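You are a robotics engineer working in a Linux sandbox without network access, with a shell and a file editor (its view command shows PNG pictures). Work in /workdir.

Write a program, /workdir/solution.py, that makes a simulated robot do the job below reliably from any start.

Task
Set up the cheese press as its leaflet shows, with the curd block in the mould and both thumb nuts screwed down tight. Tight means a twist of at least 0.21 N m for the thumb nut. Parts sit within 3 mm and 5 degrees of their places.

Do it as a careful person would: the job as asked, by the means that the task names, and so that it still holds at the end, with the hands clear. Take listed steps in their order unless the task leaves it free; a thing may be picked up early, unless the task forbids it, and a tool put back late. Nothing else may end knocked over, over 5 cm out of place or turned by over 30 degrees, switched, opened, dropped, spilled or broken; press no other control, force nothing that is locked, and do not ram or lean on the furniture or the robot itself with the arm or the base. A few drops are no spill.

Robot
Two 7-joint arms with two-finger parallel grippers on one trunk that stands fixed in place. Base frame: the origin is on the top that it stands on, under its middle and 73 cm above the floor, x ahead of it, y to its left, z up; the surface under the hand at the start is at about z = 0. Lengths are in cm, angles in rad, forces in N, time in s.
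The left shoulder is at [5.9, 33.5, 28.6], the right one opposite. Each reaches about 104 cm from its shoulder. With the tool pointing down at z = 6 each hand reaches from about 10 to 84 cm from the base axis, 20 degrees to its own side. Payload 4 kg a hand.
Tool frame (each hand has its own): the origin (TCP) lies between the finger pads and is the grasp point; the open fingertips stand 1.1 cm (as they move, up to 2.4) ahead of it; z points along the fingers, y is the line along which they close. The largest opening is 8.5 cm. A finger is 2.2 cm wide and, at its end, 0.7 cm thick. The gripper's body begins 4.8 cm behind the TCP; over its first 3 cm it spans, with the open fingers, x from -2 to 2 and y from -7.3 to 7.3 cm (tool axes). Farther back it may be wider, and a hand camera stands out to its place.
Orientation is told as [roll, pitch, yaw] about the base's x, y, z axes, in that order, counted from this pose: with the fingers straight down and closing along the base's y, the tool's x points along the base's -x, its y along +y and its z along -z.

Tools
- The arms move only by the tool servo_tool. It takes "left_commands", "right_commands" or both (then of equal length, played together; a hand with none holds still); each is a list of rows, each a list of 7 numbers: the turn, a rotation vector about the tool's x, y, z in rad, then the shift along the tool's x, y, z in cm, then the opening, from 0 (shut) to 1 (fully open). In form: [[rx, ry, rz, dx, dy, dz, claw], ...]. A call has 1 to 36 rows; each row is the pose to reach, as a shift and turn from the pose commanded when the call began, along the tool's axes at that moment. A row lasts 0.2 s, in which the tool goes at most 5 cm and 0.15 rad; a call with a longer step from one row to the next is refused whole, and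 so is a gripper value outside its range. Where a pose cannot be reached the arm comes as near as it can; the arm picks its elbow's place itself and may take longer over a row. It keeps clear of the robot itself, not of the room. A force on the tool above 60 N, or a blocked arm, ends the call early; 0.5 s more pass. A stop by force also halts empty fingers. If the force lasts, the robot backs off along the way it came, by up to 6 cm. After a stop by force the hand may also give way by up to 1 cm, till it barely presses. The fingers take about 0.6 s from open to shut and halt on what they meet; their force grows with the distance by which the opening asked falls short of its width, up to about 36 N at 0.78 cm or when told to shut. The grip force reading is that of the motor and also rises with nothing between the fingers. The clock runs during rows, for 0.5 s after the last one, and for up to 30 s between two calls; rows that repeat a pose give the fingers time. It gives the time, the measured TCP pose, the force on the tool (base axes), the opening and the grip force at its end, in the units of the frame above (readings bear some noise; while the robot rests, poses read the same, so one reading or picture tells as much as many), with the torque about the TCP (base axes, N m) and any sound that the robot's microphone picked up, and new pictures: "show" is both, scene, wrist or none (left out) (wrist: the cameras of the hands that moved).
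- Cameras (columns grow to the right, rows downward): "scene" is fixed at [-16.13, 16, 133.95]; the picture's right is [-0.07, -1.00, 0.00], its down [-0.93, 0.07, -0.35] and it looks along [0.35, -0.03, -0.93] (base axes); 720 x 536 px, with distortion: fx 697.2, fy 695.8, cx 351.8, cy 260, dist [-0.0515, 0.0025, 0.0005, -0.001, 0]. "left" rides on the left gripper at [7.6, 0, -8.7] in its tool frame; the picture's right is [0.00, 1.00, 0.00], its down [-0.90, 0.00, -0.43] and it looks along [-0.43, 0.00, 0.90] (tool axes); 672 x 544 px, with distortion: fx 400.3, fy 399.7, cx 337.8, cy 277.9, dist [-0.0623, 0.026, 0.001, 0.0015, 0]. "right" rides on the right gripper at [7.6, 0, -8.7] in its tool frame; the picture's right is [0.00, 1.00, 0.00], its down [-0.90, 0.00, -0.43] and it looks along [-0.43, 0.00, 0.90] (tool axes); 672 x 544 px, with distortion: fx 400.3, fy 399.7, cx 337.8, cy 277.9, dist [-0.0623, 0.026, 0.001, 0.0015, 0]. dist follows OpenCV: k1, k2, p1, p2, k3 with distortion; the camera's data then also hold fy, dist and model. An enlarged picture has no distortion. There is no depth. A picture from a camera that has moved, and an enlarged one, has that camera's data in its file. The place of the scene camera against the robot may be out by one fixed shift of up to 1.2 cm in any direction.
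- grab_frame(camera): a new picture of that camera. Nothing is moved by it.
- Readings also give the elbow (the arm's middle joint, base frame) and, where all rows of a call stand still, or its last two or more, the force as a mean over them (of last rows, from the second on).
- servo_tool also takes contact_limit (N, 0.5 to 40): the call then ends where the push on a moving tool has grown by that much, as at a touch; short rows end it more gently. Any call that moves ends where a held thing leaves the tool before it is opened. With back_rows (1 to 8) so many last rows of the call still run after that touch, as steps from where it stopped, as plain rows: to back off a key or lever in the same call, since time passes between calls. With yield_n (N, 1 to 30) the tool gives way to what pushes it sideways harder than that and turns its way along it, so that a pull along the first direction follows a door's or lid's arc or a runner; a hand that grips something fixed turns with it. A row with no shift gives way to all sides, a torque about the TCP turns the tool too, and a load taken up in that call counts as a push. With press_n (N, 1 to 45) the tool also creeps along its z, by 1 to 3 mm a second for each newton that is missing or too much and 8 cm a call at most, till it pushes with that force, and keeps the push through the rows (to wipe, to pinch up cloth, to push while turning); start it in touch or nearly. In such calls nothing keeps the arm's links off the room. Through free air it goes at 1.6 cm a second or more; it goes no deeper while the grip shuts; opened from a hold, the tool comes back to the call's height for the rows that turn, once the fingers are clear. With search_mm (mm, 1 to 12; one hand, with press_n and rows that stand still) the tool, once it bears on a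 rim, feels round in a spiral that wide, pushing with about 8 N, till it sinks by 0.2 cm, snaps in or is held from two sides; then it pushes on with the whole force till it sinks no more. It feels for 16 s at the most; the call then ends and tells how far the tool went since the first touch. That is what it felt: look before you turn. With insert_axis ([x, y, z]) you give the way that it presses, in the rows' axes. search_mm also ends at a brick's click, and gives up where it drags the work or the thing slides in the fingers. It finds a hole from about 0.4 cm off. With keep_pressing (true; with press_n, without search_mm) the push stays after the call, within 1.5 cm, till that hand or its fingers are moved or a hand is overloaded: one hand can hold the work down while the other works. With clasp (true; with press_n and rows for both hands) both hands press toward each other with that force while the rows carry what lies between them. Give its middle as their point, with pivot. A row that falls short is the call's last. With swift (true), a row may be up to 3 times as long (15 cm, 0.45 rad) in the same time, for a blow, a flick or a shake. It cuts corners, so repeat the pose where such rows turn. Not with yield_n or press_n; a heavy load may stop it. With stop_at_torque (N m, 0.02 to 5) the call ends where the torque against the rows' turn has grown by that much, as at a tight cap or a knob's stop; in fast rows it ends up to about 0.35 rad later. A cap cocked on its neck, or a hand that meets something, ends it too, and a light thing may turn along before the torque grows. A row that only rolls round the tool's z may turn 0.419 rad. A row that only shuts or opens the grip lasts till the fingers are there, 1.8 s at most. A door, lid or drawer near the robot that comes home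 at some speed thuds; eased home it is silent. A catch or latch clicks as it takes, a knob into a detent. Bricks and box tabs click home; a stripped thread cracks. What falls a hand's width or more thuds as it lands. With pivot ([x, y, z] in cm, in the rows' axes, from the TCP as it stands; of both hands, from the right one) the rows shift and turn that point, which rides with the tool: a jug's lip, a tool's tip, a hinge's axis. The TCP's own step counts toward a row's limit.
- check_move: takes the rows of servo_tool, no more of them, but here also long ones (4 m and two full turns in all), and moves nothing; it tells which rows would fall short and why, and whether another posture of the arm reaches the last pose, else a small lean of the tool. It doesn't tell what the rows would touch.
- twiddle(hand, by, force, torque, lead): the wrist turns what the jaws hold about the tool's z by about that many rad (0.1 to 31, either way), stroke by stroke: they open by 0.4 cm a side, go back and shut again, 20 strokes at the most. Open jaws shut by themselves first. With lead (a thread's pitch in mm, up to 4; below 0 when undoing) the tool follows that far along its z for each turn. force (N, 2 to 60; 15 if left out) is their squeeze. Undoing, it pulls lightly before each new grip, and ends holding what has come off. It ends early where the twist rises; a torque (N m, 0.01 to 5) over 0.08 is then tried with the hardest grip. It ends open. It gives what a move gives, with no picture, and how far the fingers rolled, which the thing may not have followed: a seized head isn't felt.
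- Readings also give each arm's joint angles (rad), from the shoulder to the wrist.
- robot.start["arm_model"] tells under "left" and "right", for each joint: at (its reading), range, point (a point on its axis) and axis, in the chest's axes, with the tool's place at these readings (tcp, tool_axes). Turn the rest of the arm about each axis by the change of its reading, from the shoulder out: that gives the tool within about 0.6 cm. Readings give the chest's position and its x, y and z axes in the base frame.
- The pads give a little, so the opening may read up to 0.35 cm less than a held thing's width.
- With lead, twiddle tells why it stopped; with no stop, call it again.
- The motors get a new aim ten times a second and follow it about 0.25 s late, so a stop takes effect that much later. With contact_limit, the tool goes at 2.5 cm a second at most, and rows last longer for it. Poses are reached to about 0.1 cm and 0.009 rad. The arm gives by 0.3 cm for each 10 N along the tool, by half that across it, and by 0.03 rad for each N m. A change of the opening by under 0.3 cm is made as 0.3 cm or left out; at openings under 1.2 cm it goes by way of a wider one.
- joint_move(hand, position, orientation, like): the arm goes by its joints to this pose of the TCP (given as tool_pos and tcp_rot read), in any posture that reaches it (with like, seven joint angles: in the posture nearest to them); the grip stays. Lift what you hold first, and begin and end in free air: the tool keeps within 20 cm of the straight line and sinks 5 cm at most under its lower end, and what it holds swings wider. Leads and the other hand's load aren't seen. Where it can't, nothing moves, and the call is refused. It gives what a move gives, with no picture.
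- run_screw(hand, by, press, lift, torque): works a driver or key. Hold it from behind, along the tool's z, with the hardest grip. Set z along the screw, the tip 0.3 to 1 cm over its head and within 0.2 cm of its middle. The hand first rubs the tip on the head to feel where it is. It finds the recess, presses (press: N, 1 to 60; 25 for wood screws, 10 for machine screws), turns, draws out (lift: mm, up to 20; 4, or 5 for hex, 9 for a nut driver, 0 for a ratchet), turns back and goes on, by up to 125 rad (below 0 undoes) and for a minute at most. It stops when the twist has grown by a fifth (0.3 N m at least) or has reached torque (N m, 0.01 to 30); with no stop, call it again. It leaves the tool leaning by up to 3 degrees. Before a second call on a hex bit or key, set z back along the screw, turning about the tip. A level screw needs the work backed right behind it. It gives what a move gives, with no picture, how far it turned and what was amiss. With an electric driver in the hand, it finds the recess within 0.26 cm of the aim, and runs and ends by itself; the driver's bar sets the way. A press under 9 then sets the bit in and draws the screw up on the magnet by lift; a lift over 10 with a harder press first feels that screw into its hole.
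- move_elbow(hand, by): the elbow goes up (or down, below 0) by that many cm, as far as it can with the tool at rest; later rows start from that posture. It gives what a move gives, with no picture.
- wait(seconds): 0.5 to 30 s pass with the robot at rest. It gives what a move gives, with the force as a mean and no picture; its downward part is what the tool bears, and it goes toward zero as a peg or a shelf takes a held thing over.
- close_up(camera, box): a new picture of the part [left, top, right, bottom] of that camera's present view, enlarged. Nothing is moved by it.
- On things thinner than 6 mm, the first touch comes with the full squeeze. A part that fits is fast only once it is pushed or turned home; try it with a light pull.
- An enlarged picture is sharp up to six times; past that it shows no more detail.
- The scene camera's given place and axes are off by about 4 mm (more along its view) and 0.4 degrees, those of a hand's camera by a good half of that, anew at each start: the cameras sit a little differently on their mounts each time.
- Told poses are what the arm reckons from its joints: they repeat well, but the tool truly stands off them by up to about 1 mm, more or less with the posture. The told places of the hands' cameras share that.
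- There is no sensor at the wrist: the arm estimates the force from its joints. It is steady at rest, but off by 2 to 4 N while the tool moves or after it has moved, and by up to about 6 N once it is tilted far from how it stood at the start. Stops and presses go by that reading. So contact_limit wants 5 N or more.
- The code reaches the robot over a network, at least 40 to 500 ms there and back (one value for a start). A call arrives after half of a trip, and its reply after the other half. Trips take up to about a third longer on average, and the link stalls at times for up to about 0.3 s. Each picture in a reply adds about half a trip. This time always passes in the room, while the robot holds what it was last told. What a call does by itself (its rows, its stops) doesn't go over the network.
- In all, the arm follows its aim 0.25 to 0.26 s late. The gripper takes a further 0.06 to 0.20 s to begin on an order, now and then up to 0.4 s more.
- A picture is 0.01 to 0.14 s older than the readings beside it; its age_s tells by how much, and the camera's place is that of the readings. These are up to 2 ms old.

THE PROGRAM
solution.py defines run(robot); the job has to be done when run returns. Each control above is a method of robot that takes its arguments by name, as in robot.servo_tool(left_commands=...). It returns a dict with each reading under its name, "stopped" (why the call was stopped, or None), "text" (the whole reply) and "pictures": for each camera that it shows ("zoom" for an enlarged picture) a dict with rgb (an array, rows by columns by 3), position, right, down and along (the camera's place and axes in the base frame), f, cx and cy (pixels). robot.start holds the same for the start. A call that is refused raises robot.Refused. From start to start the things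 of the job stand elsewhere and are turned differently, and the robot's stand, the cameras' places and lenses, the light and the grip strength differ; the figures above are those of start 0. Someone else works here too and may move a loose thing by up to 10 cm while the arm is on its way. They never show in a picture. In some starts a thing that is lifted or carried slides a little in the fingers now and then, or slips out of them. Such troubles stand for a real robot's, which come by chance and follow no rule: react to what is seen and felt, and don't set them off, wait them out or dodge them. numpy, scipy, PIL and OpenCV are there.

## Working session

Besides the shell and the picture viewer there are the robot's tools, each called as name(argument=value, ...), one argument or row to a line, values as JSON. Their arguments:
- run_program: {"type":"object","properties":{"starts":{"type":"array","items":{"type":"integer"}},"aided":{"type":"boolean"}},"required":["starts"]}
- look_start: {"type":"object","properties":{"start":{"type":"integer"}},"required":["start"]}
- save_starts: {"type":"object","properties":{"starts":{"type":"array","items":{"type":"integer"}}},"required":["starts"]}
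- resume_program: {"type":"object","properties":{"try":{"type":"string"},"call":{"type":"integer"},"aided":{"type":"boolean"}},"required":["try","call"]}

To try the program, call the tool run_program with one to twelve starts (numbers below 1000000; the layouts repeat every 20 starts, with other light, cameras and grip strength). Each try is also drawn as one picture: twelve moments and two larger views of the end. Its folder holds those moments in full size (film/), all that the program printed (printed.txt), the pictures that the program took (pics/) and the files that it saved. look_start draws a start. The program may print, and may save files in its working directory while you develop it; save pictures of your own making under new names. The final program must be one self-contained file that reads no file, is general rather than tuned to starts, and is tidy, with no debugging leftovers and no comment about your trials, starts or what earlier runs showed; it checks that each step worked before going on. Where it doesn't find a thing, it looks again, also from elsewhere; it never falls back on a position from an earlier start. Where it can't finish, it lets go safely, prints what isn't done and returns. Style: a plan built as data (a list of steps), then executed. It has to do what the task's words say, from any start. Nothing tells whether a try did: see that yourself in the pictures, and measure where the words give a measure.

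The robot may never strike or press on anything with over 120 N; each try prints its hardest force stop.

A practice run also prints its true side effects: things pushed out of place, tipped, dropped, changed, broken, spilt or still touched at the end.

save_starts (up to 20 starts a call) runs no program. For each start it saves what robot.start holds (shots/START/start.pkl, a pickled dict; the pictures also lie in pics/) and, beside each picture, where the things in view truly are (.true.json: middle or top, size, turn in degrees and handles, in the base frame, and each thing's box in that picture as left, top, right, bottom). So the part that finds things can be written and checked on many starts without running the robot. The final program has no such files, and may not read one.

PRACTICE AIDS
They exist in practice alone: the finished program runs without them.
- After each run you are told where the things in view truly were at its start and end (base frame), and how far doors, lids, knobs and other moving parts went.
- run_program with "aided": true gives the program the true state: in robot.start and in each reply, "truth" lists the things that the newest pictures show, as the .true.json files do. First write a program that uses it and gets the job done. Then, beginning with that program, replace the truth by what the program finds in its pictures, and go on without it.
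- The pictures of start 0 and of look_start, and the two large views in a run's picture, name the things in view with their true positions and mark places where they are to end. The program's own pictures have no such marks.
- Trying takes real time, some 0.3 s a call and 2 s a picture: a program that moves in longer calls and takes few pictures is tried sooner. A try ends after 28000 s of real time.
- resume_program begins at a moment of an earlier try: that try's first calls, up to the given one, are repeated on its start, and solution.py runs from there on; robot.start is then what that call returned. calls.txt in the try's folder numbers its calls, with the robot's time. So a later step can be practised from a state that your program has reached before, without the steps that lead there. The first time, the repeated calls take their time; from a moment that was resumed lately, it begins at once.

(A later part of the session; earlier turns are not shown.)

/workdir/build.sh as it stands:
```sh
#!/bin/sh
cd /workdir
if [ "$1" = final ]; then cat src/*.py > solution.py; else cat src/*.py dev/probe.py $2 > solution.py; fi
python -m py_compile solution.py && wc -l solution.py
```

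run_program(
  starts=[112,113,114,115,116,117,118,119,220,221,222,223],
)

```text
start 112: the program ran to its end; ended at 1362 s after 369 calls; force stops 0; side effects: none; picture: runs/047_start112/film.png
truly, at the start (base frame, cm): whey dish middle [44.5, 34.0, 1.9], turned -90.0 degrees; draining stand middle [28.6, 39.7, 2.2], turned 114.0 degrees; cheese mould middle [47.1, -3.0, 3.8], turned 89.0 degrees; curd block middle [44.0, -16.0, 3.0], turned -123.0 degrees; mould lid middle [38.9, -4.0, 2.4], turned -134.0 degrees; pressing block middle [35.1, -16.2, 3.0], turned -25.0 degrees; cross bar middle [25.5, 14.0, 3.0], turned -90.0 degrees; spacer collar middle [30.6, 7.1, 1.6], turned -48.0 degrees; spacer collar middle [31.4, -6.6, 1.6], turned -5.0 degrees; thumb nut middle [24.2, -6.0, 1.8], turned -90.0 degrees; thumb nut middle [16.9, -20.2, 0.8], turned -180.0 degrees; cheese press leaflet middle [64.5, 14.0, 13.3], turned -90.0 degrees; cheese press base middle [40.5, 14.0, 10.3], turned -90.0 degrees; blue work board middle [37.0, 14.0, 1.1], turned -90.0 degrees; lid middle [66.5, 56.0, 16.7], turned -90.0 degrees; teal t-shirt middle [38.8, -31.1, 3.2], its own corners (two of the hem, then the upper outer ends) [[30.9, -31.5, 0.1], [38.1, -30.7, 0.1], [43.7, -40.9, 0.1], [33.3, -23.4, 0.1]], the middle of its top edge [47.2, -33.3, 0.5], 20% lying open
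truly, at the end (base frame, cm): whey dish middle [40.4, 13.9, 4.8], turned -90.0 degrees; draining stand middle [40.5, 13.8, 5.5], turned 41.0 degrees; cheese mould middle [40.6, 14.0, 7.6], turned 89.0 degrees; mould lid middle [40.5, 13.9, 10.2], turned -134.0 degrees; pressing block middle [40.4, 14.0, 12.4], turned 110.0 degrees; cross bar middle [40.4, 14.1, 15.2], turned -90.0 degrees; spacer collar middle [40.4, 6.8, 16.7], turned -145.0 degrees; spacer collar middle [40.5, 21.3, 16.6], turned 23.0 degrees; thumb nut middle [40.4, 6.8, 18.0], turned -60.0 degrees; thumb nut middle [40.4, 21.2, 17.9], turned -149.0 degrees; teal t-shirt middle [38.8, -31.1, 3.2], its own corners (two of the hem, then the upper outer ends) [[30.9, -31.5, 0.1], [38.1, -30.7, 0.1], [43.7, -40.9, 0.1], [33.3, -23.4, 0.1]], the middle of its top edge [47.2, -33.3, 0.5], 20% lying open; red napkin middle [36.5, 64.8, 1.7], its own corners [[34.4, 75.2, 0.1], [27.2, 63.5, 0.5], [35.6, 50.4, 2.6], [46.7, 70.4, 0.1]], 35% lying open; lid middle [66.5, 56.0, 16.7], turned -90.0 degrees; lid middle [66.5, 71.0, 16.7], turned -90.0 degrees
The cheese press is set up and both thumb nuts are tight.

start 113: the program ran to its end; ended at 1535 s after 387 calls; force stops 0; side effects: none; picture: runs/047_start113/film.png
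truly, at the start (base frame, cm): whey dish middle [44.9, 46.5, 1.9], turned 83.0 degrees; draining stand middle [30.1, 52.9, 2.2], turned 124.0 degrees; cheese mould middle [46.8, 9.1, 3.8], turned 156.0 degrees; curd block middle [46.9, -4.4, 3.0], turned -60.0 degrees; mould lid middle [38.1, 5.9, 2.4], turned -76.0 degrees; pressing block middle [33.3, -1.8, 3.0], turned -169.0 degrees; cross bar middle [25.5, 24.0, 3.0], turned -90.0 degrees; spacer collar middle [15.6, 15.0, 0.6], turned 58.0 degrees; spacer collar middle [29.5, 3.5, 1.6], turned -90.0 degrees; thumb nut middle [17.6, 3.9, 0.8], turned -113.0 degrees; thumb nut middle [27.4, -5.1, 1.8], turned -157.0 degrees; lid middle [66.5, 66.0, 16.7], turned -90.0 degrees; glass storage jar middle [66.5, 66.0, 8.2], turned -90.0 degrees; cheese press leaflet middle [64.5, 24.0, 13.3], turned -90.0 degrees; lid middle [66.5, 81.0, 16.7], turned -90.0 degrees; teal t-shirt middle [38.8, -21.0, 3.2], its own corners (two of the hem, then the upper outer ends) [[30.9, -21.5, 0.1], [38.1, -20.7, 0.1], [43.7, -30.9, 0.1], [33.3, -13.4, 0.1]], the middle of its top edge [47.2, -23.3, 0.5], 20% lying open
truly, at the end (base frame, cm): whey dish middle [40.5, 24.1, 4.8], turned 22.0 degrees; draining stand middle [40.6, 24.2, 5.5], turned 123.0 degrees; cheese mould middle [40.6, 24.2, 7.6], turned -130.0 degrees; mould lid middle [40.5, 24.2, 10.2], turned -1.0 degrees; pressing block middle [40.5, 24.2, 12.4], turned -79.0 degrees; cross bar middle [40.4, 24.1, 15.2], turned -90.0 degrees; spacer collar middle [40.4, 16.9, 16.7], turned -33.0 degrees; spacer collar middle [40.5, 31.3, 16.6], turned -46.0 degrees; thumb nut middle [40.5, 16.8, 18.0], turned 140.0 degrees; thumb nut middle [40.5, 31.2, 17.9],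 turned 38.0 degrees; teal t-shirt middle [38.8, -21.0, 3.2], its own corners (two of the hem, then the upper outer ends) [[30.9, -21.5, 0.1], [38.1, -20.7, 0.1], [43.7, -30.9, 0.1], [33.3, -13.4, 0.1]], the middle of its top edge [47.2, -23.3, 0.5], 20% lying open; red napkin middle [36.5, 74.8, 1.7], its own corners [[34.4, 85.2, 0.1], [27.1, 73.6, 0.5], [35.6, 60.4, 2.6], [46.7, 80.4, 0.1]], 35% lying open; lid middle [66.5, 66.0, 16.7], turned -90.0 degrees
The cheese press is set up and both thumb nuts are tight.

start 114: the program ran to its end; ended at 1577 s after 411 calls; force stops 0; side effects: none; picture: runs/047_start114/film.png
truly, at the start (base frame, cm): whey dish middle [36.8, 31.4, 1.9], turned -176.0 degrees; draining stand middle [19.7, 29.6, 2.2], turned 123.0 degrees; cheese mould middle [41.0, -9.5, 3.8], turned -102.0 degrees; curd block middle [39.0, -20.6, 3.0], turned -180.0 degrees; mould lid middle [28.1, -5.6, 2.4], turned 12.0 degrees; pressing block middle [31.0, -14.0, 3.0], turned 81.0 degrees; cross bar middle [20.5, 9.0, 3.0], turned -90.0 degrees; spacer collar middle [9.4, -3.2, 0.6], turned 33.0 degrees; spacer collar middle [13.0, -11.2, 0.6], turned 73.0 degrees; thumb nut middle [19.2, -11.0, 1.8], turned -90.0 degrees; thumb nut middle [16.2, -19.6, 1.8], turned 154.0 degrees; cheese press leaflet middle [59.5, 9.0, 13.3], turned -90.0 degrees; cheese press base middle [35.5, 9.0, 10.3], turned -90.0 degrees; lid middle [61.5, -33.0, 16.7], turned -90.0 degrees; blue work board middle [32.0, 9.0, 1.1], turned -90.0 degrees; glass storage jar middle [61.5, -33.0, 8.2], turned -90.0 degrees
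truly, at the end (base frame, cm): whey dish middle [35.5, 9.1, 4.8], turned -176.0 degrees; draining stand middle [35.5, 9.1, 5.5], turned 138.0 degrees; cheese mould middle [35.4, 9.1, 7.6], turned -87.0 degrees; mould lid middle [35.5, 9.1, 10.2], turned 163.0 degrees; pressing block middle [35.5, 9.1, 12.4], turned -158.0 degrees; cross bar middle [35.4, 9.0, 15.2], turned -90.0 degrees; spacer collar middle [35.5, 16.3, 16.6], turned -11.0 degrees; spacer collar middle [35.4, 1.9, 16.7], turned 23.0 degrees; thumb nut middle [35.5, 1.8, 18.0], turned -60.0 degrees; thumb nut middle [35.5, 16.2, 17.9], turned -28.0 degrees; teal t-shirt middle [33.8, -36.0, 3.2], its own corners (two of the hem, then the upper outer ends) [[25.9, -36.5, 0.1], [33.1, -35.7, 0.1], [38.7, -45.9, 0.1], [28.3, -28.4, 0.1]], the middle of its top edge [42.2, -38.3, 0.5], 20% lying open; red napkin middle [31.5, 59.8, 1.7], its own corners [[29.4, 70.2, 0.1], [22.1, 58.6, 0.5], [30.6, 45.4, 2.6], [41.7, 65.4, 0.1]], 35% lying open; lid middle [61.5, -33.0, 16.7], turned -90.0 degrees; lid middle [61.5, -48.0, 16.7], turned -90.0 degrees; glass storage jar middle [61.5, -33.0, 8.2], turned -90.0 degrees; glass storage jar middle [61.5, 51.0, 8.2], turned -90.0 degrees
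The cheese press is set up and both thumb nuts are tight.

start 115: the program ran to its end; ended at 1457 s after 379 calls; force stops 0; side effects: none; picture: runs/047_start115/film.png
truly, at the start (base frame, cm): whey dish middle [44.5, 34.0, 1.9], turned -90.0 degrees; draining stand middle [30.3, 37.9, 2.2], turned -50.0 degrees; cheese mould middle [48.2, -6.2, 3.8], turned -104.0 degrees; curd block middle [55.1, -15.8, 2.6], turned 13.0 degrees; mould lid middle [36.5, -1.5, 2.4], turned -90.0 degrees; pressing block middle [47.1, -16.1, 3.0], turned 137.0 degrees; cross bar middle [25.5, 14.0, 3.0], turned -90.0 degrees; spacer collar middle [26.6, -1.0, 1.6], turned -15.0 degrees; thumb nut middle [24.2, -6.0, 1.8], turned -90.0 degrees; thumb nut middle [19.0, -17.3, 0.8], turned 64.0 degrees; lid middle [66.5, 56.0, 16.7], turned -90.0 degrees; glass storage jar middle [66.5, 56.0, 8.2], turned -90.0 degrees; lid middle [66.5, -28.0, 16.7], turned -90.0 degrees; cheese press leaflet middle [64.6, 15.5, 13.3], turned -90.0 degrees; teal t-shirt middle [38.8, -31.1, 3.2], its own corners (two of the hem, then the upper outer ends) [[30.9, -31.5, 0.1], [38.1, -30.7, 0.1], [43.7, -40.9, 0.1], [33.3, -23.4, 0.1]], the middle of its top edge [47.2, -33.3, 0.5], 20% lying open; glass storage jar middle [66.5, -28.0, 8.2], turned -90.0 degrees
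truly, at the end (base frame, cm): whey dish middle [40.5, 14.0, 4.8], turned -90.0 degrees; draining stand middle [40.6, 13.9, 5.5], turned -111.0 degrees; cheese mould middle [40.7, 14.0, 7.6], turned -104.0 degrees; mould lid middle [40.6, 14.0, 10.2], turned -60.0 degrees; pressing block middle [40.5, 14.0, 12.4], turned 106.0 degrees; cross bar middle [40.5, 14.1, 15.2], turned -90.0 degrees; spacer collar middle [40.5, 6.8, 16.7], turned -8.0 degrees; spacer collar middle [40.5, 21.2, 16.6], turned 41.0 degrees; thumb nut middle [40.5, 6.8, 18.0], turned -60.0 degrees; thumb nut middle [40.5, 21.2, 17.9], turned 162.0 degrees; teal t-shirt middle [38.8, -31.1, 3.2], its own corners (two of the hem, then the upper outer ends) [[30.9, -31.5, 0.1], [38.1, -30.7, 0.1], [43.7, -40.9, 0.1], [33.3, -23.4, 0.1]], the middle of its top edge [47.2, -33.3, 0.5], 20% lying open; red napkin middle [36.5, 64.8, 1.7], its own corners [[34.4, 75.2, 0.1], [27.2, 63.5, 0.5], [35.6, 50.4, 2.6], [46.7, 70.4, 0.1]], 35% lying open; lid middle [66.5, -43.0, 16.7], turned -90.0 degrees; lid middle [66.5, -28.0, 16.7], turned -90.0 degrees
The cheese press is set up and both thumb nuts are tight.

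start 116: the program ran to its end; ended at 1596 s after 488 calls; force stops 0; side effects: none; picture: runs/047_start116/film.png
truly, at the start (base frame, cm): whey dish middle [44.5, 44.0, 1.9], turned -90.0 degrees; draining stand middle [31.3, 47.2, 2.2], turned 172.0 degrees; cheese mould middle [45.5, 8.5, 3.8], turned -90.0 degrees; curd block middle [48.7, -1.5, 3.0], turned -18.0 degrees; mould lid middle [36.5, 8.5, 2.4], turned -90.0 degrees; pressing block middle [38.4, -4.7, 3.0], turned 43.0 degrees; cross bar middle [25.5, 24.0, 3.0], turned -90.0 degrees; spacer collar middle [30.7, 29.8, 1.6], turned 14.0 degrees; spacer collar middle [17.7, 2.8, 0.6], turned -26.0 degrees; thumb nut middle [30.1, 3.1, 1.8], turned -138.0 degrees; thumb nut middle [23.6, -9.9, 1.2], turned -46.0 degrees; lid middle [66.5, 66.0, 16.7], turned -90.0 degrees; teal t-shirt middle [38.8, -21.0, 3.2], its own corners (two of the hem, then the upper outer ends) [[30.9, -21.5, 0.1], [38.1, -20.7, 0.1], [43.7, -30.9, 0.1], [33.3, -13.4, 0.1]], the middle of its top edge [47.2, -23.3, 0.5], 20% lying open; cheese press base middle [40.5, 24.0, 10.3], turned -90.0 degrees; lid middle [66.5, -18.0, 16.7], turned -90.0 degrees; cheese press leaflet middle [64.5, 24.0, 13.3], turned -90.0 degrees
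truly, at the end (base frame, cm): whey dish middle [40.5, 24.1, 4.8], turned -90.0 degrees; draining stand middle [40.6, 24.1, 5.5], turned 111.0 degrees; cheese mould middle [40.5, 24.1, 7.6], turned -105.0 degrees; mould lid middle [40.6, 24.1, 10.2], turned -75.0 degrees; pressing block middle [40.7, 24.1, 12.4], turned 73.0 degrees; cross bar middle [40.4, 24.1, 15.2], turned -90.0 degrees; spacer collar middle [40.5, 16.8, 16.7], turned 38.0 degrees; spacer collar middle [40.5, 31.3, 16.6], turned 140.0 degrees; thumb nut middle [40.5, 31.3, 17.9], turned 37.0 degrees; thumb nut middle [40.5, 16.9, 18.0], turned -59.0 degrees; teal t-shirt middle [38.8, -21.0, 3.2], its own corners (two of the hem, then the upper outer ends) [[30.9, -21.5, 0.1], [38.1, -20.7, 0.1], [43.7, -30.9, 0.1], [33.3, -13.4, 0.1]], the middle of its top edge [47.2, -23.3, 0.5], 20% lying open; red napkin middle [36.5, 74.8, 1.7], its own corners [[34.4, 85.2, 0.1], [27.1, 73.6, 0.5], [35.6, 60.4, 2.6], [46.7, 80.4, 0.1]], 35% lying open; lid middle [66.5, -33.0, 16.7], turned -90.0 degrees
thumb nut onto a rod: the thumb nut does not go in
The cheese press is set up and both thumb nuts are tight.

start 117: the program ran to its end; ended at 1438 s after 417 calls; force stops 0; side effects: none; picture: runs/047_start117/film.png
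truly, at the start (base frame, cm): whey dish middle [44.5, 44.0, 1.9], turned -90.0 degrees; draining stand middle [26.8, 45.8, 2.2], turned 132.0 degrees; cheese mould middle [48.0, 6.5, 3.8], turned 104.0 degrees; curd block middle [47.5, -3.7, 3.0], turned 25.0 degrees; mould lid middle [36.5, 8.5, 2.4], turned -90.0 degrees; pressing block middle [39.9, -4.2, 3.0], turned -146.0 degrees; cross bar middle [25.5, 24.0, 3.0], turned -90.0 degrees; spacer collar middle [30.3, 16.2, 1.6], turned 160.0 degrees; spacer collar middle [29.5, 3.5, 1.6], turned -90.0 degrees; thumb nut middle [24.2, 4.0, 1.8], turned -90.0 degrees; thumb nut middle [24.6, -6.9, 1.8], turned 56.0 degrees; cheese press leaflet middle [64.5, 24.0, 13.3], turned -90.0 degrees; cheese press base middle [40.5, 24.0, 10.3], turned -90.0 degrees; lid middle [66.5, 66.0, 16.7], turned -90.0 degrees; blue work board middle [37.0, 24.0, 1.1], turned -90.0 degrees; teal t-shirt middle [38.8, -21.1, 3.2], its own corners (two of the hem, then the upper outer ends) [[30.9, -21.5, 0.1], [38.1, -20.7, 0.1], [43.7, -30.9, 0.1], [33.3, -13.4, 0.1]], the middle of its top edge [47.2, -23.3, 0.5], 20% lying open
truly, at the end (base frame, cm): whey dish middle [40.6, 23.9, 4.8], turned -135.0 degrees; draining stand middle [40.5, 24.0, 5.5], turned 42.0 degrees; cheese mould middle [40.5, 23.9, 7.6], turned 82.0 degrees; mould lid middle [40.6, 24.0, 10.2], turned -89.0 degrees; pressing block middle [40.5, 24.0, 12.4], turned -147.0 degrees; cross bar middle [40.5, 24.0, 15.2], turned -91.0 degrees; spacer collar middle [40.4, 16.8, 16.7], turned -106.0 degrees; spacer collar middle [40.5, 31.3, 16.6], turned -46.0 degrees; thumb nut middle [40.5, 31.2, 17.9], turned 86.0 degrees; thumb nut middle [40.5, 16.8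, 18.0], turned 23.0 degrees; teal t-shirt middle [38.8, -21.1, 3.2], its own corners (two of the hem, then the upper outer ends) [[30.9, -21.5, 0.1], [38.1, -20.7, 0.1], [43.7, -30.9, 0.1], [33.3, -13.4, 0.1]], the middle of its top edge [47.2, -23.3, 0.5], 20% lying open; red napkin middle [36.5, 74.8, 1.7], its own corners [[34.4, 85.2, 0.1], [27.2, 73.5, 0.5], [35.6, 60.4, 2.6], [46.7, 80.4, 0.1]], 35% lying open; lid middle [66.5, -33.0, 16.7], turned -90.0 degrees
thumb nut onto a rod: the thumb nut has slipped
The cheese press is set up and both thumb nuts are tight.

start 118: the program ran to its end; ended at 1456 s after 429 calls; force stops 0; side effects: none; picture: runs/047_start118/film.png
truly, at the start (base frame, cm): whey dish middle [47.3, 38.8, 1.9], turned 78.0 degrees; draining stand middle [30.5, 46.8, 2.2], turned -5.0 degrees; cheese mould middle [47.9, 3.8, 3.8], turned -69.0 degrees; curd block middle [53.0, -13.5, 3.0], turned -4.0 degrees; mould lid middle [37.1, 0.4, 2.4], turned -54.0 degrees; pressing block middle [46.2, -11.0, 3.0], turned -105.0 degrees; cross bar middle [25.5, 19.0, 3.0], turned -90.0 degrees; spacer collar middle [26.1, 6.1, 1.6], turned 35.0 degrees; spacer collar middle [29.5, -1.5, 1.6], turned -90.0 degrees; thumb nut middle [24.2, -1.0, 1.8], turned -90.0 degrees; thumb nut middle [19.3, -16.9, 0.8], turned 121.0 degrees; cheese press base middle [40.5, 19.0, 10.3], turned -90.0 degrees; cheese press leaflet middle [64.9, 18.7, 13.3], turned -91.0 degrees; blue work board middle [37.0, 19.0, 1.1], turned -90.0 degrees; teal t-shirt middle [38.8, -26.1, 3.2], its own corners (two of the hem, then the upper outer ends) [[30.9, -26.5, 0.1], [38.1, -25.7, 0.1], [43.7, -35.9, 0.1], [33.3, -18.4, 0.1]],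 the middle of its top edge [47.2, -28.3, 0.5], 20% lying open; lid middle [66.5, -23.0, 16.7], turned -90.0 degrees
truly, at the end (base frame, cm): whey dish middle [40.5, 19.2, 4.8], turned 7.0 degrees; draining stand middle [40.5, 19.0, 5.5], turned -83.0 degrees; cheese mould middle [40.5, 19.0, 7.6], turned -69.0 degrees; mould lid middle [40.5, 19.0, 10.2], turned -41.0 degrees; pressing block middle [40.5, 19.1, 12.4], turned -76.0 degrees; cross bar middle [40.4, 19.1, 15.2], turned -90.0 degrees; spacer collar middle [40.4, 11.9, 16.7], turned 22.0 degrees; spacer collar middle [40.5, 26.2, 16.6], turned -45.0 degrees; thumb nut middle [40.5, 11.8, 18.0], turned -70.0 degrees; thumb nut middle [40.5, 26.2, 17.9], turned -149.0 degrees; teal t-shirt middle [38.8, -26.1, 3.2], its own corners (two of the hem, then the upper outer ends) [[30.9, -26.5, 0.1], [38.1, -25.7, 0.1], [43.7, -35.9, 0.1], [33.3, -18.4, 0.1]], the middle of its top edge [47.2, -28.3, 0.5], 20% lying open; red napkin middle [36.5, 69.8, 1.7], its own corners [[34.4, 80.2, 0.1], [27.2, 68.5, 0.5], [35.6, 55.4, 2.6], [46.7, 75.4, 0.1]], 35% lying open; lid middle [66.5, 61.0, 16.7], turned -90.0 degrees; lid middle [66.5, -23.0, 16.7], turned -90.0 degrees
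draining stand into the dish: the left hand was stopped: stopped in row 12 (left hand): the held thing left the tool; the commanded pose is now the measured one
lid onto the curd: the lid is not between the fingers
The cheese press is set up and both thumb nuts are tight.

start 119: the program ran to its end; ended at 1627 s after 504 calls; force stops 0; side effects: none; picture: runs/047_start119/film.png
truly, at the start (base frame, cm): whey dish middle [43.5, 21.7, 1.9], turned -57.0 degrees; draining stand middle [22.4, 22.9, 2.2], turned 149.0 degrees; cheese mould middle [48.6, -11.3, 3.8], turned -96.0 degrees; curd block middle [47.6, -22.6, 3.0], turned -74.0 degrees; mould lid middle [36.5, -11.5, 2.4], turned -90.0 degrees; pressing block middle [39.0, -22.4, 3.0], turned -36.0 degrees; cross bar middle [25.5, 4.0, 3.0], turned -90.0 degrees; spacer collar middle [21.3, -9.5, 1.6], turned -14.0 degrees; spacer collar middle [31.6, -17.8, 1.6], turned 168.0 degrees; thumb nut middle [15.5, -17.2, 0.8], turned 98.0 degrees; thumb nut middle [15.9, -27.2, 0.8], turned -149.0 degrees; cheese press base middle [40.5, 4.0, 10.3], turned -90.0 degrees; blue work board middle [37.0, 4.0, 1.1], turned -90.0 degrees; cheese press leaflet middle [64.5, 4.0, 13.3], turned -90.0 degrees; teal t-shirt middle [38.8, -41.1, 3.2], its own corners (two of the hem, then the upper outer ends) [[30.9, -41.5, 0.1], [38.1, -40.7, 0.1], [43.7, -50.9, 0.1], [33.3, -33.4, 0.1]], the middle of its top edge [47.2, -43.3, 0.5], 20% lying open; lid middle [66.5, -38.0, 16.7], turned -90.0 degrees
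truly, at the end (base frame, cm): whey dish middle [40.5, 4.1, 4.8], turned -44.0 degrees; draining stand middle [40.3, 4.2, 5.5], turned 134.0 degrees; cheese mould middle [40.2, 4.2, 7.6], turned -83.0 degrees; mould lid middle [40.2, 4.3, 10.2], turned 31.0 degrees; pressing block middle [40.2, 4.2, 12.4], turned -21.0 degrees; cross bar middle [40.5, 4.0, 15.2], turned -91.0 degrees; spacer collar middle [40.4, -3.2, 16.7], turned 2.0 degrees; spacer collar middle [40.6, 11.2, 16.6], turned -176.0 degrees; thumb nut middle [40.5, -3.2, 18.0], turned 127.0 degrees; thumb nut middle [40.6, 11.2, 17.9], turned -107.0 degrees; teal t-shirt middle [38.8, -41.1, 3.2], its own corners (two of the hem, then the upper outer ends) [[30.9, -41.5, 0.1], [38.1, -40.7, 0.1], [43.7, -50.9, 0.1], [33.3, -33.4, 0.1]], the middle of its top edge [47.2, -43.3, 0.5], 20% lying open; red napkin middle [36.5, 54.8, 1.7], its own corners [[34.4, 65.2, 0.1], [27.2, 53.5, 0.5], [35.6, 40.4, 2.6], [46.7, 60.4, 0.1]], 35% lying open; lid middle [66.5, -38.0, 16.7], turned -90.0 degrees
collar onto a rod: the collar does not go in
The cheese press is set up and both thumb nuts are tight.

start 220: the program ran to its end; ended at 1572 s after 398 calls; force stops 0; side effects: none; picture: runs/047_start220/film.png
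truly, at the start (base frame, cm): whey dish middle [46.8, 36.3, 1.9], turned 77.0 degrees; draining stand middle [25.3, 31.6, 2.2], turned 148.0 degrees; cheese mould middle [45.5, -1.5, 3.8], turned -90.0 degrees; curd block middle [40.2, -13.9, 3.0], turned -169.0 degrees; mould lid middle [36.5, -1.5, 2.4], turned -90.0 degrees; pressing block middle [57.5, -15.8, 1.9], turned -104.0 degrees; cross bar middle [25.5, 14.0, 3.0], turned -90.0 degrees; spacer collar middle [13.6, -1.0, 0.6], turned 30.0 degrees; spacer collar middle [29.5, -6.5, 1.6], turned -90.0 degrees; thumb nut middle [17.3, -6.8, 0.8], turned 125.0 degrees; thumb nut middle [18.9, -13.8, 0.8], turned 46.0 degrees; lid middle [66.5, 56.0, 16.7], turned -90.0 degrees; lid middle [66.5, -28.0, 16.7], turned -90.0 degrees; teal t-shirt middle [38.8, -31.0, 3.2], its own corners (two of the hem, then the upper outer ends) [[30.9, -31.5, 0.1], [38.1, -30.7, 0.1], [43.7, -40.9, 0.1], [33.3, -23.4, 0.1]], the middle of its top edge [47.2, -33.3, 0.5], 20% lying open; glass storage jar middle [66.5, -28.0, 8.2], turned -90.0 degrees; glass storage jar middle [66.5, 56.0, 8.2], turned -90.0 degrees
truly, at the end (base frame, cm): whey dish middle [40.5, 14.0, 4.8], turned 31.0 degrees; draining stand middle [40.5, 14.1, 5.5], turned 33.0 degrees; cheese mould middle [40.5, 14.0, 7.6], turned -79.0 degrees; mould lid middle [40.5, 14.0, 10.2], turned -60.0 degrees; pressing block middle [40.4, 14.0, 12.4], turned -35.0 degrees; cross bar middle [40.5, 14.1, 15.2], turned -90.0 degrees; spacer collar middle [40.5, 21.3, 16.6], turned 47.0 degrees; spacer collar middle [40.4, 6.8, 16.7], turned -53.0 degrees; thumb nut middle [40.5, 6.8, 18.0], turned 125.0 degrees; thumb nut middle [40.5, 21.2, 17.9],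 turned 142.0 degrees; teal t-shirt middle [38.8, -31.0, 3.2], its own corners (two of the hem, then the upper outer ends) [[30.9, -31.5, 0.1], [38.1, -30.7, 0.1], [43.7, -40.9, 0.1], [33.3, -23.4, 0.1]], the middle of its top edge [47.2, -33.3, 0.5], 20% lying open; red napkin middle [36.5, 64.8, 1.7], its own corners [[34.4, 75.2, 0.1], [27.1, 63.6, 0.5], [35.6, 50.4, 2.6], [46.7, 70.4, 0.1]], 35% lying open; lid middle [66.5, 56.0, 16.7], turned -90.0 degrees; lid middle [66.5, -28.0, 16.7], turned -90.0 degrees; lid middle [66.5, 71.0, 16.7], turned -90.0 degrees
The cheese press is set up and both thumb nuts are tight.

start 221: the program ran to its end; ended at 1375 s after 374 calls; force stops 0; side effects: none; picture: runs/047_start221/film.png
truly, at the start (base frame, cm): whey dish middle [36.2, 45.7, 1.9], turned -80.0 degrees; draining stand middle [22.6, 44.5, 2.2], turned 66.0 degrees; cheese mould middle [47.9, 7.9, 3.8], turned -56.0 degrees; curd block middle [42.4, -2.8, 3.0], turned -170.0 degrees; mould lid middle [36.5, 8.5, 2.4], turned -90.0 degrees; pressing block middle [34.2, -5.6, 3.0], turned 6.0 degrees; cross bar middle [25.5, 24.0, 3.0], turned -90.0 degrees; spacer collar middle [30.2, 35.3, 1.6], turned -77.0 degrees; spacer collar middle [29.5, 3.5, 1.6], turned -90.0 degrees; thumb nut middle [20.9, 3.3, 1.8], turned -40.0 degrees; thumb nut middle [19.5, -7.3, 0.9], turned 107.0 degrees; lid middle [66.5, 66.0, 16.7], turned -90.0 degrees; teal t-shirt middle [38.8, -21.0, 3.2], its own corners (two of the hem, then the upper outer ends) [[30.9, -21.5, 0.1], [38.1, -20.7, 0.1], [43.7, -30.9, 0.1], [33.3, -13.4, 0.1]], the middle of its top edge [47.2, -23.3, 0.5], 20% lying open; red napkin middle [36.5, 74.8, 1.7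], its own corners [[34.4, 85.2, 0.1], [27.1, 73.6, 0.5], [35.6, 60.4, 2.6], [46.7, 80.4, 0.1]], 35% lying open; glass storage jar middle [66.5, 66.0, 8.2], turned -90.0 degrees; lid middle [66.5, -18.0, 16.7], turned -90.0 degrees
truly, at the end (base frame, cm): whey dish middle [40.6, 24.0, 4.8], turned -96.0 degrees; draining stand middle [40.5, 24.1, 5.5], turned 94.0 degrees; cheese mould middle [40.5, 24.0, 7.6], turned 18.0 degrees; mould lid middle [40.6, 24.1, 10.2], turned -30.0 degrees; pressing block middle [40.6, 24.1, 12.4], turned 110.0 degrees; cross bar middle [40.4, 24.1, 15.2], turned -90.0 degrees; spacer collar middle [40.5, 16.8, 16.7], turned -133.0 degrees; spacer collar middle [40.5, 31.3, 16.6], turned -46.0 degrees; thumb nut middle [40.5, 31.2, 17.9], turned 145.0 degrees; thumb nut middle [40.5, 16.8, 18.0], turned -56.0 degrees; teal t-shirt middle [38.8, -21.0, 3.2], its own corners (two of the hem, then the upper outer ends) [[30.9, -21.5, 0.1], [38.1, -20.7, 0.1], [43.7, -30.9, 0.1], [33.3, -13.4, 0.1]], the middle of its top edge [47.2, -23.3, 0.5], 20% lying open; red napkin middle [36.5, 74.8, 1.7], its own corners [[34.4, 85.2, 0.1], [27.1, 73.6, 0.5], [35.6, 60.4, 2.6], [46.7, 80.4, 0.1]], 35% lying open; lid middle [66.5, -33.0, 16.7], turned -90.0 degrees; lid middle [66.5, 66.0, 16.7], turned -90.0 degrees
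The cheese press is set up and both thumb nuts are tight.

start 222: the program ran to its end; ended at 1723 s after 454 calls; force stops 0; side effects: none; picture: runs/047_start222/film.png
truly, at the start (base frame, cm): whey dish middle [45.6, 36.3, 1.9], turned 5.0 degrees; draining stand middle [25.4, 32.4, 2.2], turned 150.0 degrees; cheese mould middle [49.6, -0.6, 3.8], turned -164.0 degrees; curd block middle [44.0, -15.9, 3.0], turned 88.0 degrees; mould lid middle [36.5, -1.5, 2.4], turned -90.0 degrees; pressing block middle [32.8, -11.9, 3.0], turned 116.0 degrees; cross bar middle [25.5, 14.0, 3.0], turned -90.0 degrees; spacer collar middle [12.3, 1.6, 0.6], turned -116.0 degrees; spacer collar middle [30.7, -6.9, 1.6], turned 178.0 degrees; thumb nut middle [24.2, -6.0, 1.8], turned -90.0 degrees; thumb nut middle [15.1, -12.6, 0.8], turned 159.0 degrees; cheese press base middle [40.5, 14.0, 10.3], turned -90.0 degrees; blue work board middle [37.0, 14.0, 1.1], turned -90.0 degrees; cheese press leaflet middle [64.5, 14.0, 13.3], turned -90.0 degrees; teal t-shirt middle [38.8, -31.1, 3.2], its own corners (two of the hem, then the upper outer ends) [[30.9, -31.5, 0.1], [38.1, -30.7, 0.1], [43.7, -40.9, 0.1], [33.3, -23.4, 0.1]], the middle of its top edge [47.2, -33.3, 0.5], 20% lying open; lid middle [66.5, -28.0, 16.7], turned -90.0 degrees
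truly, at the end (base frame, cm): whey dish middle [40.5, 14.0, 4.8], turned -27.0 degrees; draining stand middle [40.5, 14.0, 5.5], turned 107.0 degrees; cheese mould middle [40.6, 14.0, 7.6], turned -164.0 degrees; mould lid middle [40.6, 14.0, 10.2], turned -60.0 degrees; pressing block middle [40.6, 14.0, 12.4], turned 116.0 degrees; cross bar middle [40.4, 14.1, 15.2], turned -90.0 degrees; spacer collar middle [40.6, 21.2, 16.6], turned -128.0 degrees; spacer collar middle [40.5, 6.8, 16.7], turned -147.0 degrees; thumb nut middle [40.5, 21.2, 17.9], turned 69.0 degrees; thumb nut middle [40.5, 6.8, 18.0], turned -158.0 degrees; teal t-shirt middle [38.8, -31.1, 3.2], its own corners (two of the hem, then the upper outer ends) [[30.9, -31.5, 0.1], [38.1, -30.7, 0.1], [43.7, -40.9, 0.1], [33.3, -23.4, 0.1]], the middle of its top edge [47.2, -33.3, 0.5], 20% lying open; red napkin middle [36.5, 64.8, 1.7], its own corners [[34.4, 75.2, 0.1], [27.2, 63.5, 0.5], [35.6, 50.4, 2.6], [46.7, 70.4, 0.1]], 35% lying open; lid middle [66.5, 56.0, 16.7], turned -90.0 degrees; lid middle [66.5, 71.0, 16.7], turned -90.0 degrees
whey dish between the pins of the base: the left hand was stopped: stopped in row 9 (left hand): the held thing left the tool; the commanded pose is now the measured one
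draining stand into the dish: the fingers met something on their way to the draining stand
The cheese press is set up and both thumb nuts are tight.

start 223: the program ran to its end; ended at 1383 s after 384 calls; force stops 0; side effects: none; picture: runs/047_start223/film.png
truly, at the start (base frame, cm): whey dish middle [44.5, 34.0, 1.9], turned -90.0 degrees; draining stand middle [27.5, 34.8, 2.2], turned -7.0 degrees; cheese mould middle [48.9, -2.6, 3.8], turned -27.0 degrees; curd block middle [36.1, -14.0, 3.0], turned 166.0 degrees; mould lid middle [37.4, -4.7, 2.4], turned 8.0 degrees; pressing block middle [53.2, -14.9, 3.0], turned -166.0 degrees; cross bar middle [25.5, 14.0, 3.0], turned -90.0 degrees; spacer collar middle [14.2, 5.8, 0.6], turned -81.0 degrees; spacer collar middle [13.1, -6.6, 0.6], turned -115.0 degrees; thumb nut middle [25.0, -7.4, 1.8], turned 93.0 degrees; thumb nut middle [17.3, -20.1, 0.8], turned -107.0 degrees; cheese press base middle [40.5, 14.0, 10.3], turned -90.0 degrees; blue work board middle [37.0, 14.0, 1.1], turned -90.0 degrees; lid middle [66.5, -28.0, 16.7], turned -90.0 degrees; cheese press leaflet middle [64.5, 14.0, 13.3], turned -90.0 degrees; teal t-shirt middle [38.8, -31.1, 3.2], its own corners (two of the hem, then the upper outer ends) [[30.9, -31.5, 0.1], [38.1, -30.7, 0.1], [43.7, -40.9, 0.1], [33.3, -23.4, 0.1]], the middle of its top edge [47.2, -33.3, 0.5], 20% lying open
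truly, at the end (base frame, cm): whey dish middle [40.5, 14.0, 4.8], turned -90.0 degrees; draining stand middle [40.5, 14.0, 5.5], turned -68.0 degrees; cheese mould middle [40.6, 14.0, 7.6], turned -27.0 degrees; mould lid middle [40.5, 14.0, 10.2], turned 9.0 degrees; pressing block middle [40.5, 14.0, 12.4], turned -137.0 degrees; cross bar middle [40.5, 14.1, 15.2], turned -90.0 degrees; spacer collar middle [40.4, 6.9, 16.7], turned -98.0 degrees; spacer collar middle [40.5, 21.3, 16.6], turned -54.0 degrees; thumb nut middle [40.5, 21.2, 17.9], turned -87.0 degrees; thumb nut middle [40.5, 6.8, 18.0], turned -167.0 degrees; teal t-shirt middle [38.8, -31.1, 3.2], its own corners (two of the hem, then the upper outer ends) [[30.9, -31.5, 0.1], [38.1, -30.7, 0.1], [43.7, -40.9, 0.1], [33.3, -23.4, 0.1]], the middle of its top edge [47.2, -33.3, 0.5], 20% lying open; red napkin middle [36.5, 64.8, 1.7], its own corners [[34.4, 75.2, 0.1], [27.2, 63.5, 0.5], [35.6, 50.4, 2.6], [46.7, 70.4, 0.1]], 35% lying open; lid middle [66.5, 56.0, 16.7], turned -90.0 degrees; lid middle [66.5, -28.0, 16.7], turned -90.0 degrees; lid middle [66.5, 71.0, 16.7], turned -90.0 degrees
The cheese press is set up and both thumb nuts are tight.
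```

View /workdir/runs/047_start119/film.png

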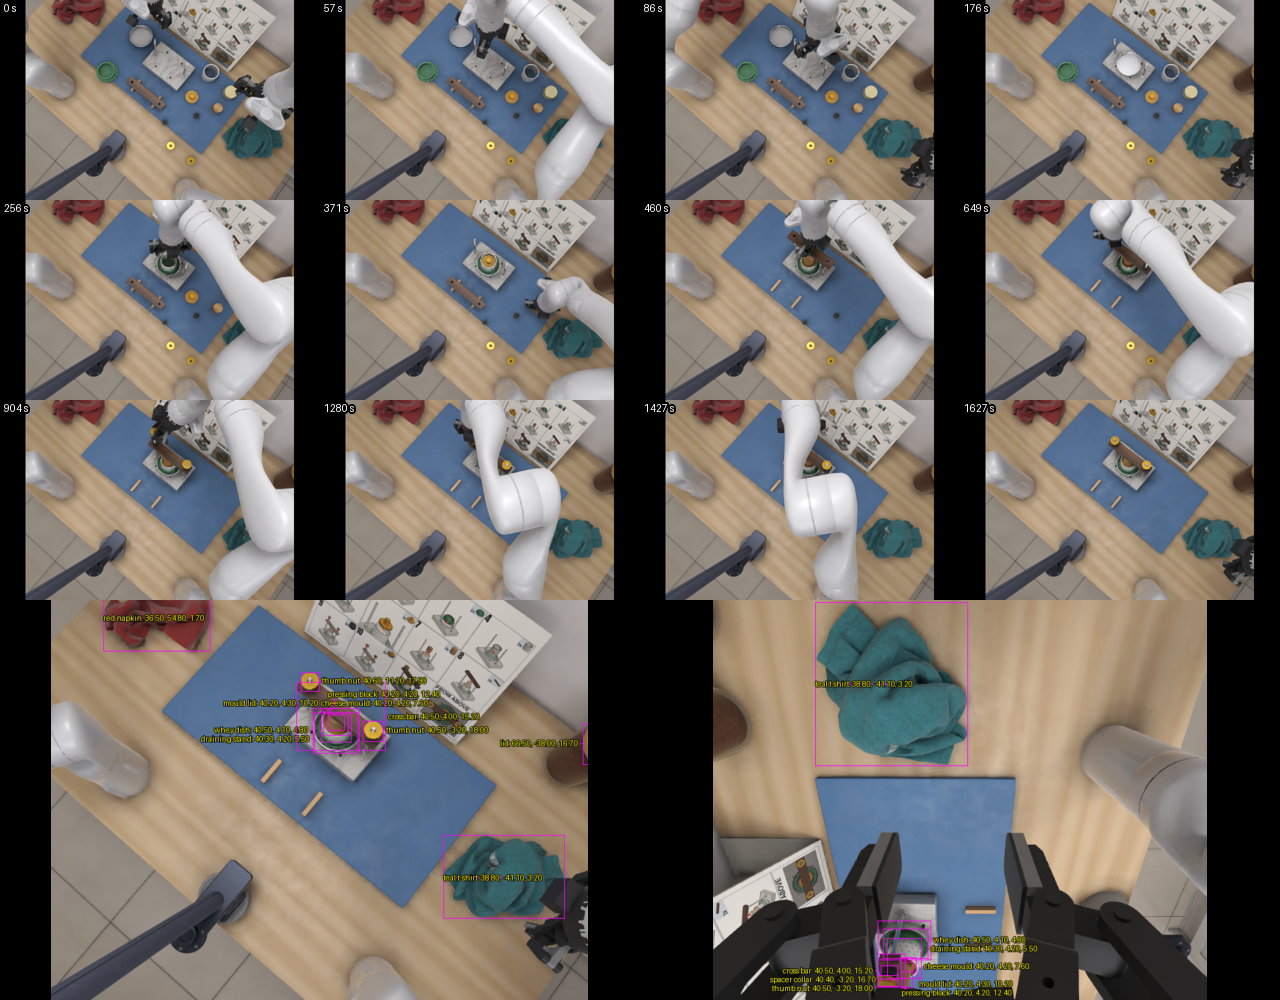

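```bash
cd /workdir && ls runs/047_start119/pics | grep png | tr '\n' ' '; grep -c . runs/047_start119/calls.txt; grep grab runs/047_start119/calls.txt | awk '{printf "%s:%s ",$1,$2}'; cat runs/047_start119/pics/$(ls runs/047_start119/pics | grep json | sed -n 20p); cat dev/common.py
```

```text
000_left.png 000_right.png 000_scene.png 008_left.png 010_left.png 014_right.png 016_right.png 020_right.png 024_right.png 028_right.png 036_left.png 040_left.png 044_left.png 052_left.png 057_left.png 063_left.png 070_left.png 076_right.png 081_right.png 087_right.png 094_right.png 097_right.png 102_right.png 108_right.png 115_right.png 118_right.png 123_right.png 128_right.png 136_right.png 139_right.png 144_right.png 149_right.png 156_right.png 162_right.png 166_right.png 172_right.png 179_right.png 182_right.png 186_right.png 192_right.png 200_right.png 209_right.png 217_right.png 225_right.png 231_left.png 234_left.png 238_left.png 242_left.png 247_left.png 255_left.png 260_right.png 264_right.png 270_right.png 278_right.png 286_right.png 294_right.png 302_right.png 310_right.png 319_right.png 334_right.png 337_right.png 340_right.png 346_left.png 349_left.png 352_left.png 357_left.png 361_left.png 367_left.png 374_left.png 380_left.png 385_left.png 389_left.png 395_left.png 400_right.png 405_right.png 410_right.png 418_right.png 426_right.png 434_right.png 441_right.png 444_right.png 453_right.png 465_right.png 473_right.png 479_right.png 488_right.png 497_right.png 504_right.png 512_right.png 525_right.png 537_right.png 546_right.png 504
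6:25.5 8:28.0 11:32.4 13:35.1 16:47.2 19:52.7 22:58.1 28:75.6 31:81.1 34:86.5 40:137.4 44:146.2 49:155.5 55:166.6 60:184.5 64:193.8 69:204.1 75:216.4 78:222.1 82:233.7 87:242.6 93:255.8 96:263.6 100:271.5 105:281.2 112:296.5 115:304.2 119:311.7 124:323.0 130:336.0 135:352.9 139:369.3 144:379.2 150:391.0 153:396.1 157:405.7 162:414.5 170:429.0 178:443.0 186:457.0 193:477.9 198:497.3 201:507.0 204:519.8 208:526.6 213:534.8 220:551.4 225:565.0 229:570.3 234:581.3 242:594.3 250:607.8 257:620.4 265:633.6 273:646.9 281:660.2 295:697.4 298:702.9 301:708.4 306:725.1 309:730.5 312:736.0 317:753.6 321:758.8 326:769.5 333:785.8 339:806.9 343:816.4 347:823.9 353:836.3 358:850.9 362:858.4 367:868.8 375:881.4 383:894.2 390:906.2 397:920.0 400:926.7 408:1002.2 419:1081.0 426:1131.6 432:1142.0 440:1213.6 448:1285.7 455:1342.1 462:1351.5 474:1457.8 485:1523.8 494:1575.0 {"position": [44.34, 10.71, 21.46], "right": [0.8667, -0.4988, -0.0035], "down": [-0.449, -0.7833, 0.4299], "along": [-0.2172, -0.3711, -0.9029], "f": 400.3, "cx": 337.8, "cy": 277.9, "fy": 399.7, "dist": [-0.0623, 0.026, 0.001, 0.0015, 0], "model": "radial", "age_s": 0.027}import sys,json,glob,os,pickle,numpy as np,cv2
from PIL import Image
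def loadsrc(names=None):
    g={}
    import types
    m=types.ModuleType('sol'); sys.modules['sol']=m
    src=''.join(open(f).read() for f in sorted(glob.glob('/workdir/src/*.py')) if names is None or os.path.basename(f)[0] in names)
    open('/tmp/sol_all.py','w').write(src)
    exec(compile(src,'/tmp/sol_all.py','exec'),m.__dict__); return m
def pic(path):
    path=path.replace('.png','')
    d=json.load(open(path+'.json')); d['rgb']=np.array(Image.open(path+'.png').convert('RGB')); return d
def overlay(view,bodies,others=(),k=1,col=(255,0,0),img=None,sp=None):
    im=cv2.resize(np.clip(view.image,0,255).astype(np.uint8),None,fx=k,fy=k,interpolation=cv2.INTER_CUBIC) if img is None else img
    for b in bodies:
        p,t=b.outline(view.camera.pos,sp or 6/view.scale(b.pose.pos)/k)
        if not len(p): continue
        p=p[view.sees(p,others)]
        for u in view.project(p): cv2.circle(im,(int(round(((u[0]+.5)*k-.5)*16)),int(round(((u[1]+.5)*k-.5)*16))),14,col,-1,cv2.LINE_AA,4)
    return im
def sheet(ims,out,cols,w,rot=False):
    ims=[cv2.resize(i,(w,int(w*i.shape[0]/i.shape[1])),interpolation=cv2.INTER_AREA) for i in ims]
    h=max(i.shape[0] for i in ims); M=np.zeros((h*((len(ims)+cols-1)//cols),w*cols,3),np.uint8)
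    for k,i in enumerate(ims):
        if rot: i=i[::-1,::-1]
        M[k//cols*h:k//cols*h+i.shape[0],k%cols*w:k%cols*w+w]=i
    Image.fromarray(M).save(out)
```

```bash
cd /workdir && ./build.sh
```

```text
1714 solution.py
```

run_program(
  starts=[119,113],
  aided=true,
)

```text
start 119: the program ran to its end; ended at 1851 s after 613 calls; force stops 0; side effects: none; picture: runs/048_start119/film.png
truly, at the start (base frame, cm): whey dish middle [43.5, 21.7, 1.9], turned -57.0 degrees; draining stand middle [22.4, 22.9, 2.2], turned 149.0 degrees; cheese mould middle [48.6, -11.3, 3.8], turned -96.0 degrees; curd block middle [47.6, -22.6, 3.0], turned -74.0 degrees; mould lid middle [36.5, -11.5, 2.4], turned -90.0 degrees; pressing block middle [39.0, -22.4, 3.0], turned -36.0 degrees; cross bar middle [25.5, 4.0, 3.0], turned -90.0 degrees; spacer collar middle [21.3, -9.5, 1.6], turned -14.0 degrees; spacer collar middle [31.6, -17.8, 1.6], turned 168.0 degrees; thumb nut middle [15.5, -17.2, 0.8], turned 98.0 degrees; thumb nut middle [15.9, -27.2, 0.8], turned -149.0 degrees; cheese press base middle [40.5, 4.0, 10.3], turned -90.0 degrees; blue work board middle [37.0, 4.0, 1.1], turned -90.0 degrees; cheese press leaflet middle [64.5, 4.0, 13.3], turned -90.0 degrees; teal t-shirt middle [38.8, -41.1, 3.2], its own corners (two of the hem, then the upper outer ends) [[30.9, -41.5, 0.1], [38.1, -40.7, 0.1], [43.7, -50.9, 0.1], [33.3, -33.4, 0.1]], the middle of its top edge [47.2, -43.3, 0.5], 20% lying open; lid middle [66.5, -38.0, 16.7], turned -90.0 degrees
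truly, at the end (base frame, cm): whey dish middle [40.5, 4.1, 4.8], turned -44.0 degrees; draining stand middle [40.5, 4.3, 5.5], turned 46.0 degrees; cheese mould middle [40.3, 4.2, 7.6], turned -67.0 degrees; mould lid middle [40.2, 4.2, 10.2], turned 16.0 degrees; pressing block middle [40.3, 4.2, 12.4], turned -20.0 degrees; cross bar middle [40.5, 4.1, 15.2], turned -90.0 degrees; spacer collar middle [40.4, -3.2, 16.7], turned 0.0 degrees; thumb nut middle [40.5, 11.2, 17.9], turned -84.0 degrees; thumb nut middle [40.5, -3.2, 18.0], turned 44.0 degrees; teal t-shirt middle [38.8, -41.1, 3.2], its own corners (two of the hem, then the upper outer ends) [[30.9, -41.5, 0.1], [38.1, -40.7, 0.1], [43.7, -50.9, 0.1], [33.3, -33.4, 0.1]], the middle of its top edge [47.2, -43.3, 0.5], 20% lying open; red napkin middle [36.5, 54.8, 1.7], its own corners [[34.4, 65.2, 0.1], [27.2, 53.5, 0.5], [35.6, 40.4, 2.6], [46.7, 60.4, 0.1]], 35% lying open; lid middle [66.5, -38.0, 16.7], turned -90.0 degrees
collar onto a rod: the collar does not go in
thumb nut onto a rod: the thumb nut does not go in
The cheese press is set up and both thumb nuts are tight.

start 113: the program ran to its end; ended at 1459 s after 381 calls; force stops 0; side effects: none; picture: runs/048_start113/film.png
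truly, at the start (base frame, cm): whey dish middle [44.9, 46.5, 1.9], turned 83.0 degrees; draining stand middle [30.1, 52.9, 2.2], turned 124.0 degrees; cheese mould middle [46.8, 9.1, 3.8], turned 156.0 degrees; curd block middle [46.9, -4.4, 3.0], turned -60.0 degrees; mould lid middle [38.1, 5.9, 2.4], turned -76.0 degrees; pressing block middle [33.3, -1.8, 3.0], turned -169.0 degrees; cross bar middle [25.5, 24.0, 3.0], turned -90.0 degrees; spacer collar middle [15.6, 15.0, 0.6], turned 58.0 degrees; spacer collar middle [29.5, 3.5, 1.6], turned -90.0 degrees; thumb nut middle [17.6, 3.9, 0.8], turned -113.0 degrees; thumb nut middle [27.4, -5.1, 1.8], turned -157.0 degrees; lid middle [66.5, 66.0, 16.7], turned -90.0 degrees; glass storage jar middle [66.5, 66.0, 8.2], turned -90.0 degrees; cheese press leaflet middle [64.5, 24.0, 13.3], turned -90.0 degrees; lid middle [66.5, 81.0, 16.7], turned -90.0 degrees; teal t-shirt middle [38.8, -21.0, 3.2], its own corners (two of the hem, then the upper outer ends) [[30.9, -21.5, 0.1], [38.1, -20.7, 0.1], [43.7, -30.9, 0.1], [33.3, -13.4, 0.1]], the middle of its top edge [47.2, -23.3, 0.5], 20% lying open
truly, at the end (base frame, cm): whey dish middle [40.5, 24.1, 4.8], turned 22.0 degrees; draining stand middle [40.5, 24.0, 5.5], turned -41.0 degrees; cheese mould middle [40.5, 24.1, 7.6], turned 144.0 degrees; mould lid middle [40.6, 24.1, 10.2], turned -61.0 degrees; pressing block middle [40.5, 24.1, 12.4], turned -155.0 degrees; cross bar middle [40.4, 24.0, 15.2], turned -90.0 degrees; spacer collar middle [40.4, 16.9, 16.7], turned -34.0 degrees; spacer collar middle [40.6, 31.3, 16.6], turned -46.0 degrees; thumb nut middle [40.5, 16.8, 18.0], turned 131.0 degrees; thumb nut middle [40.5, 31.2, 17.9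], turned 30.0 degrees; teal t-shirt middle [38.8, -21.0, 3.2], its own corners (two of the hem, then the upper outer ends) [[30.9, -21.5, 0.1], [38.1, -20.7, 0.1], [43.7, -30.9, 0.1], [33.3, -13.4, 0.1]], the middle of its top edge [47.2, -23.3, 0.5], 20% lying open; red napkin middle [36.5, 74.8, 1.7], its own corners [[34.4, 85.2, 0.1], [27.1, 73.6, 0.5], [35.6, 60.4, 2.6], [46.7, 80.4, 0.1]], 35% lying open; lid middle [66.5, 66.0, 16.7], turned -90.0 degrees
The cheese press is set up and both thumb nuts are tight.
```

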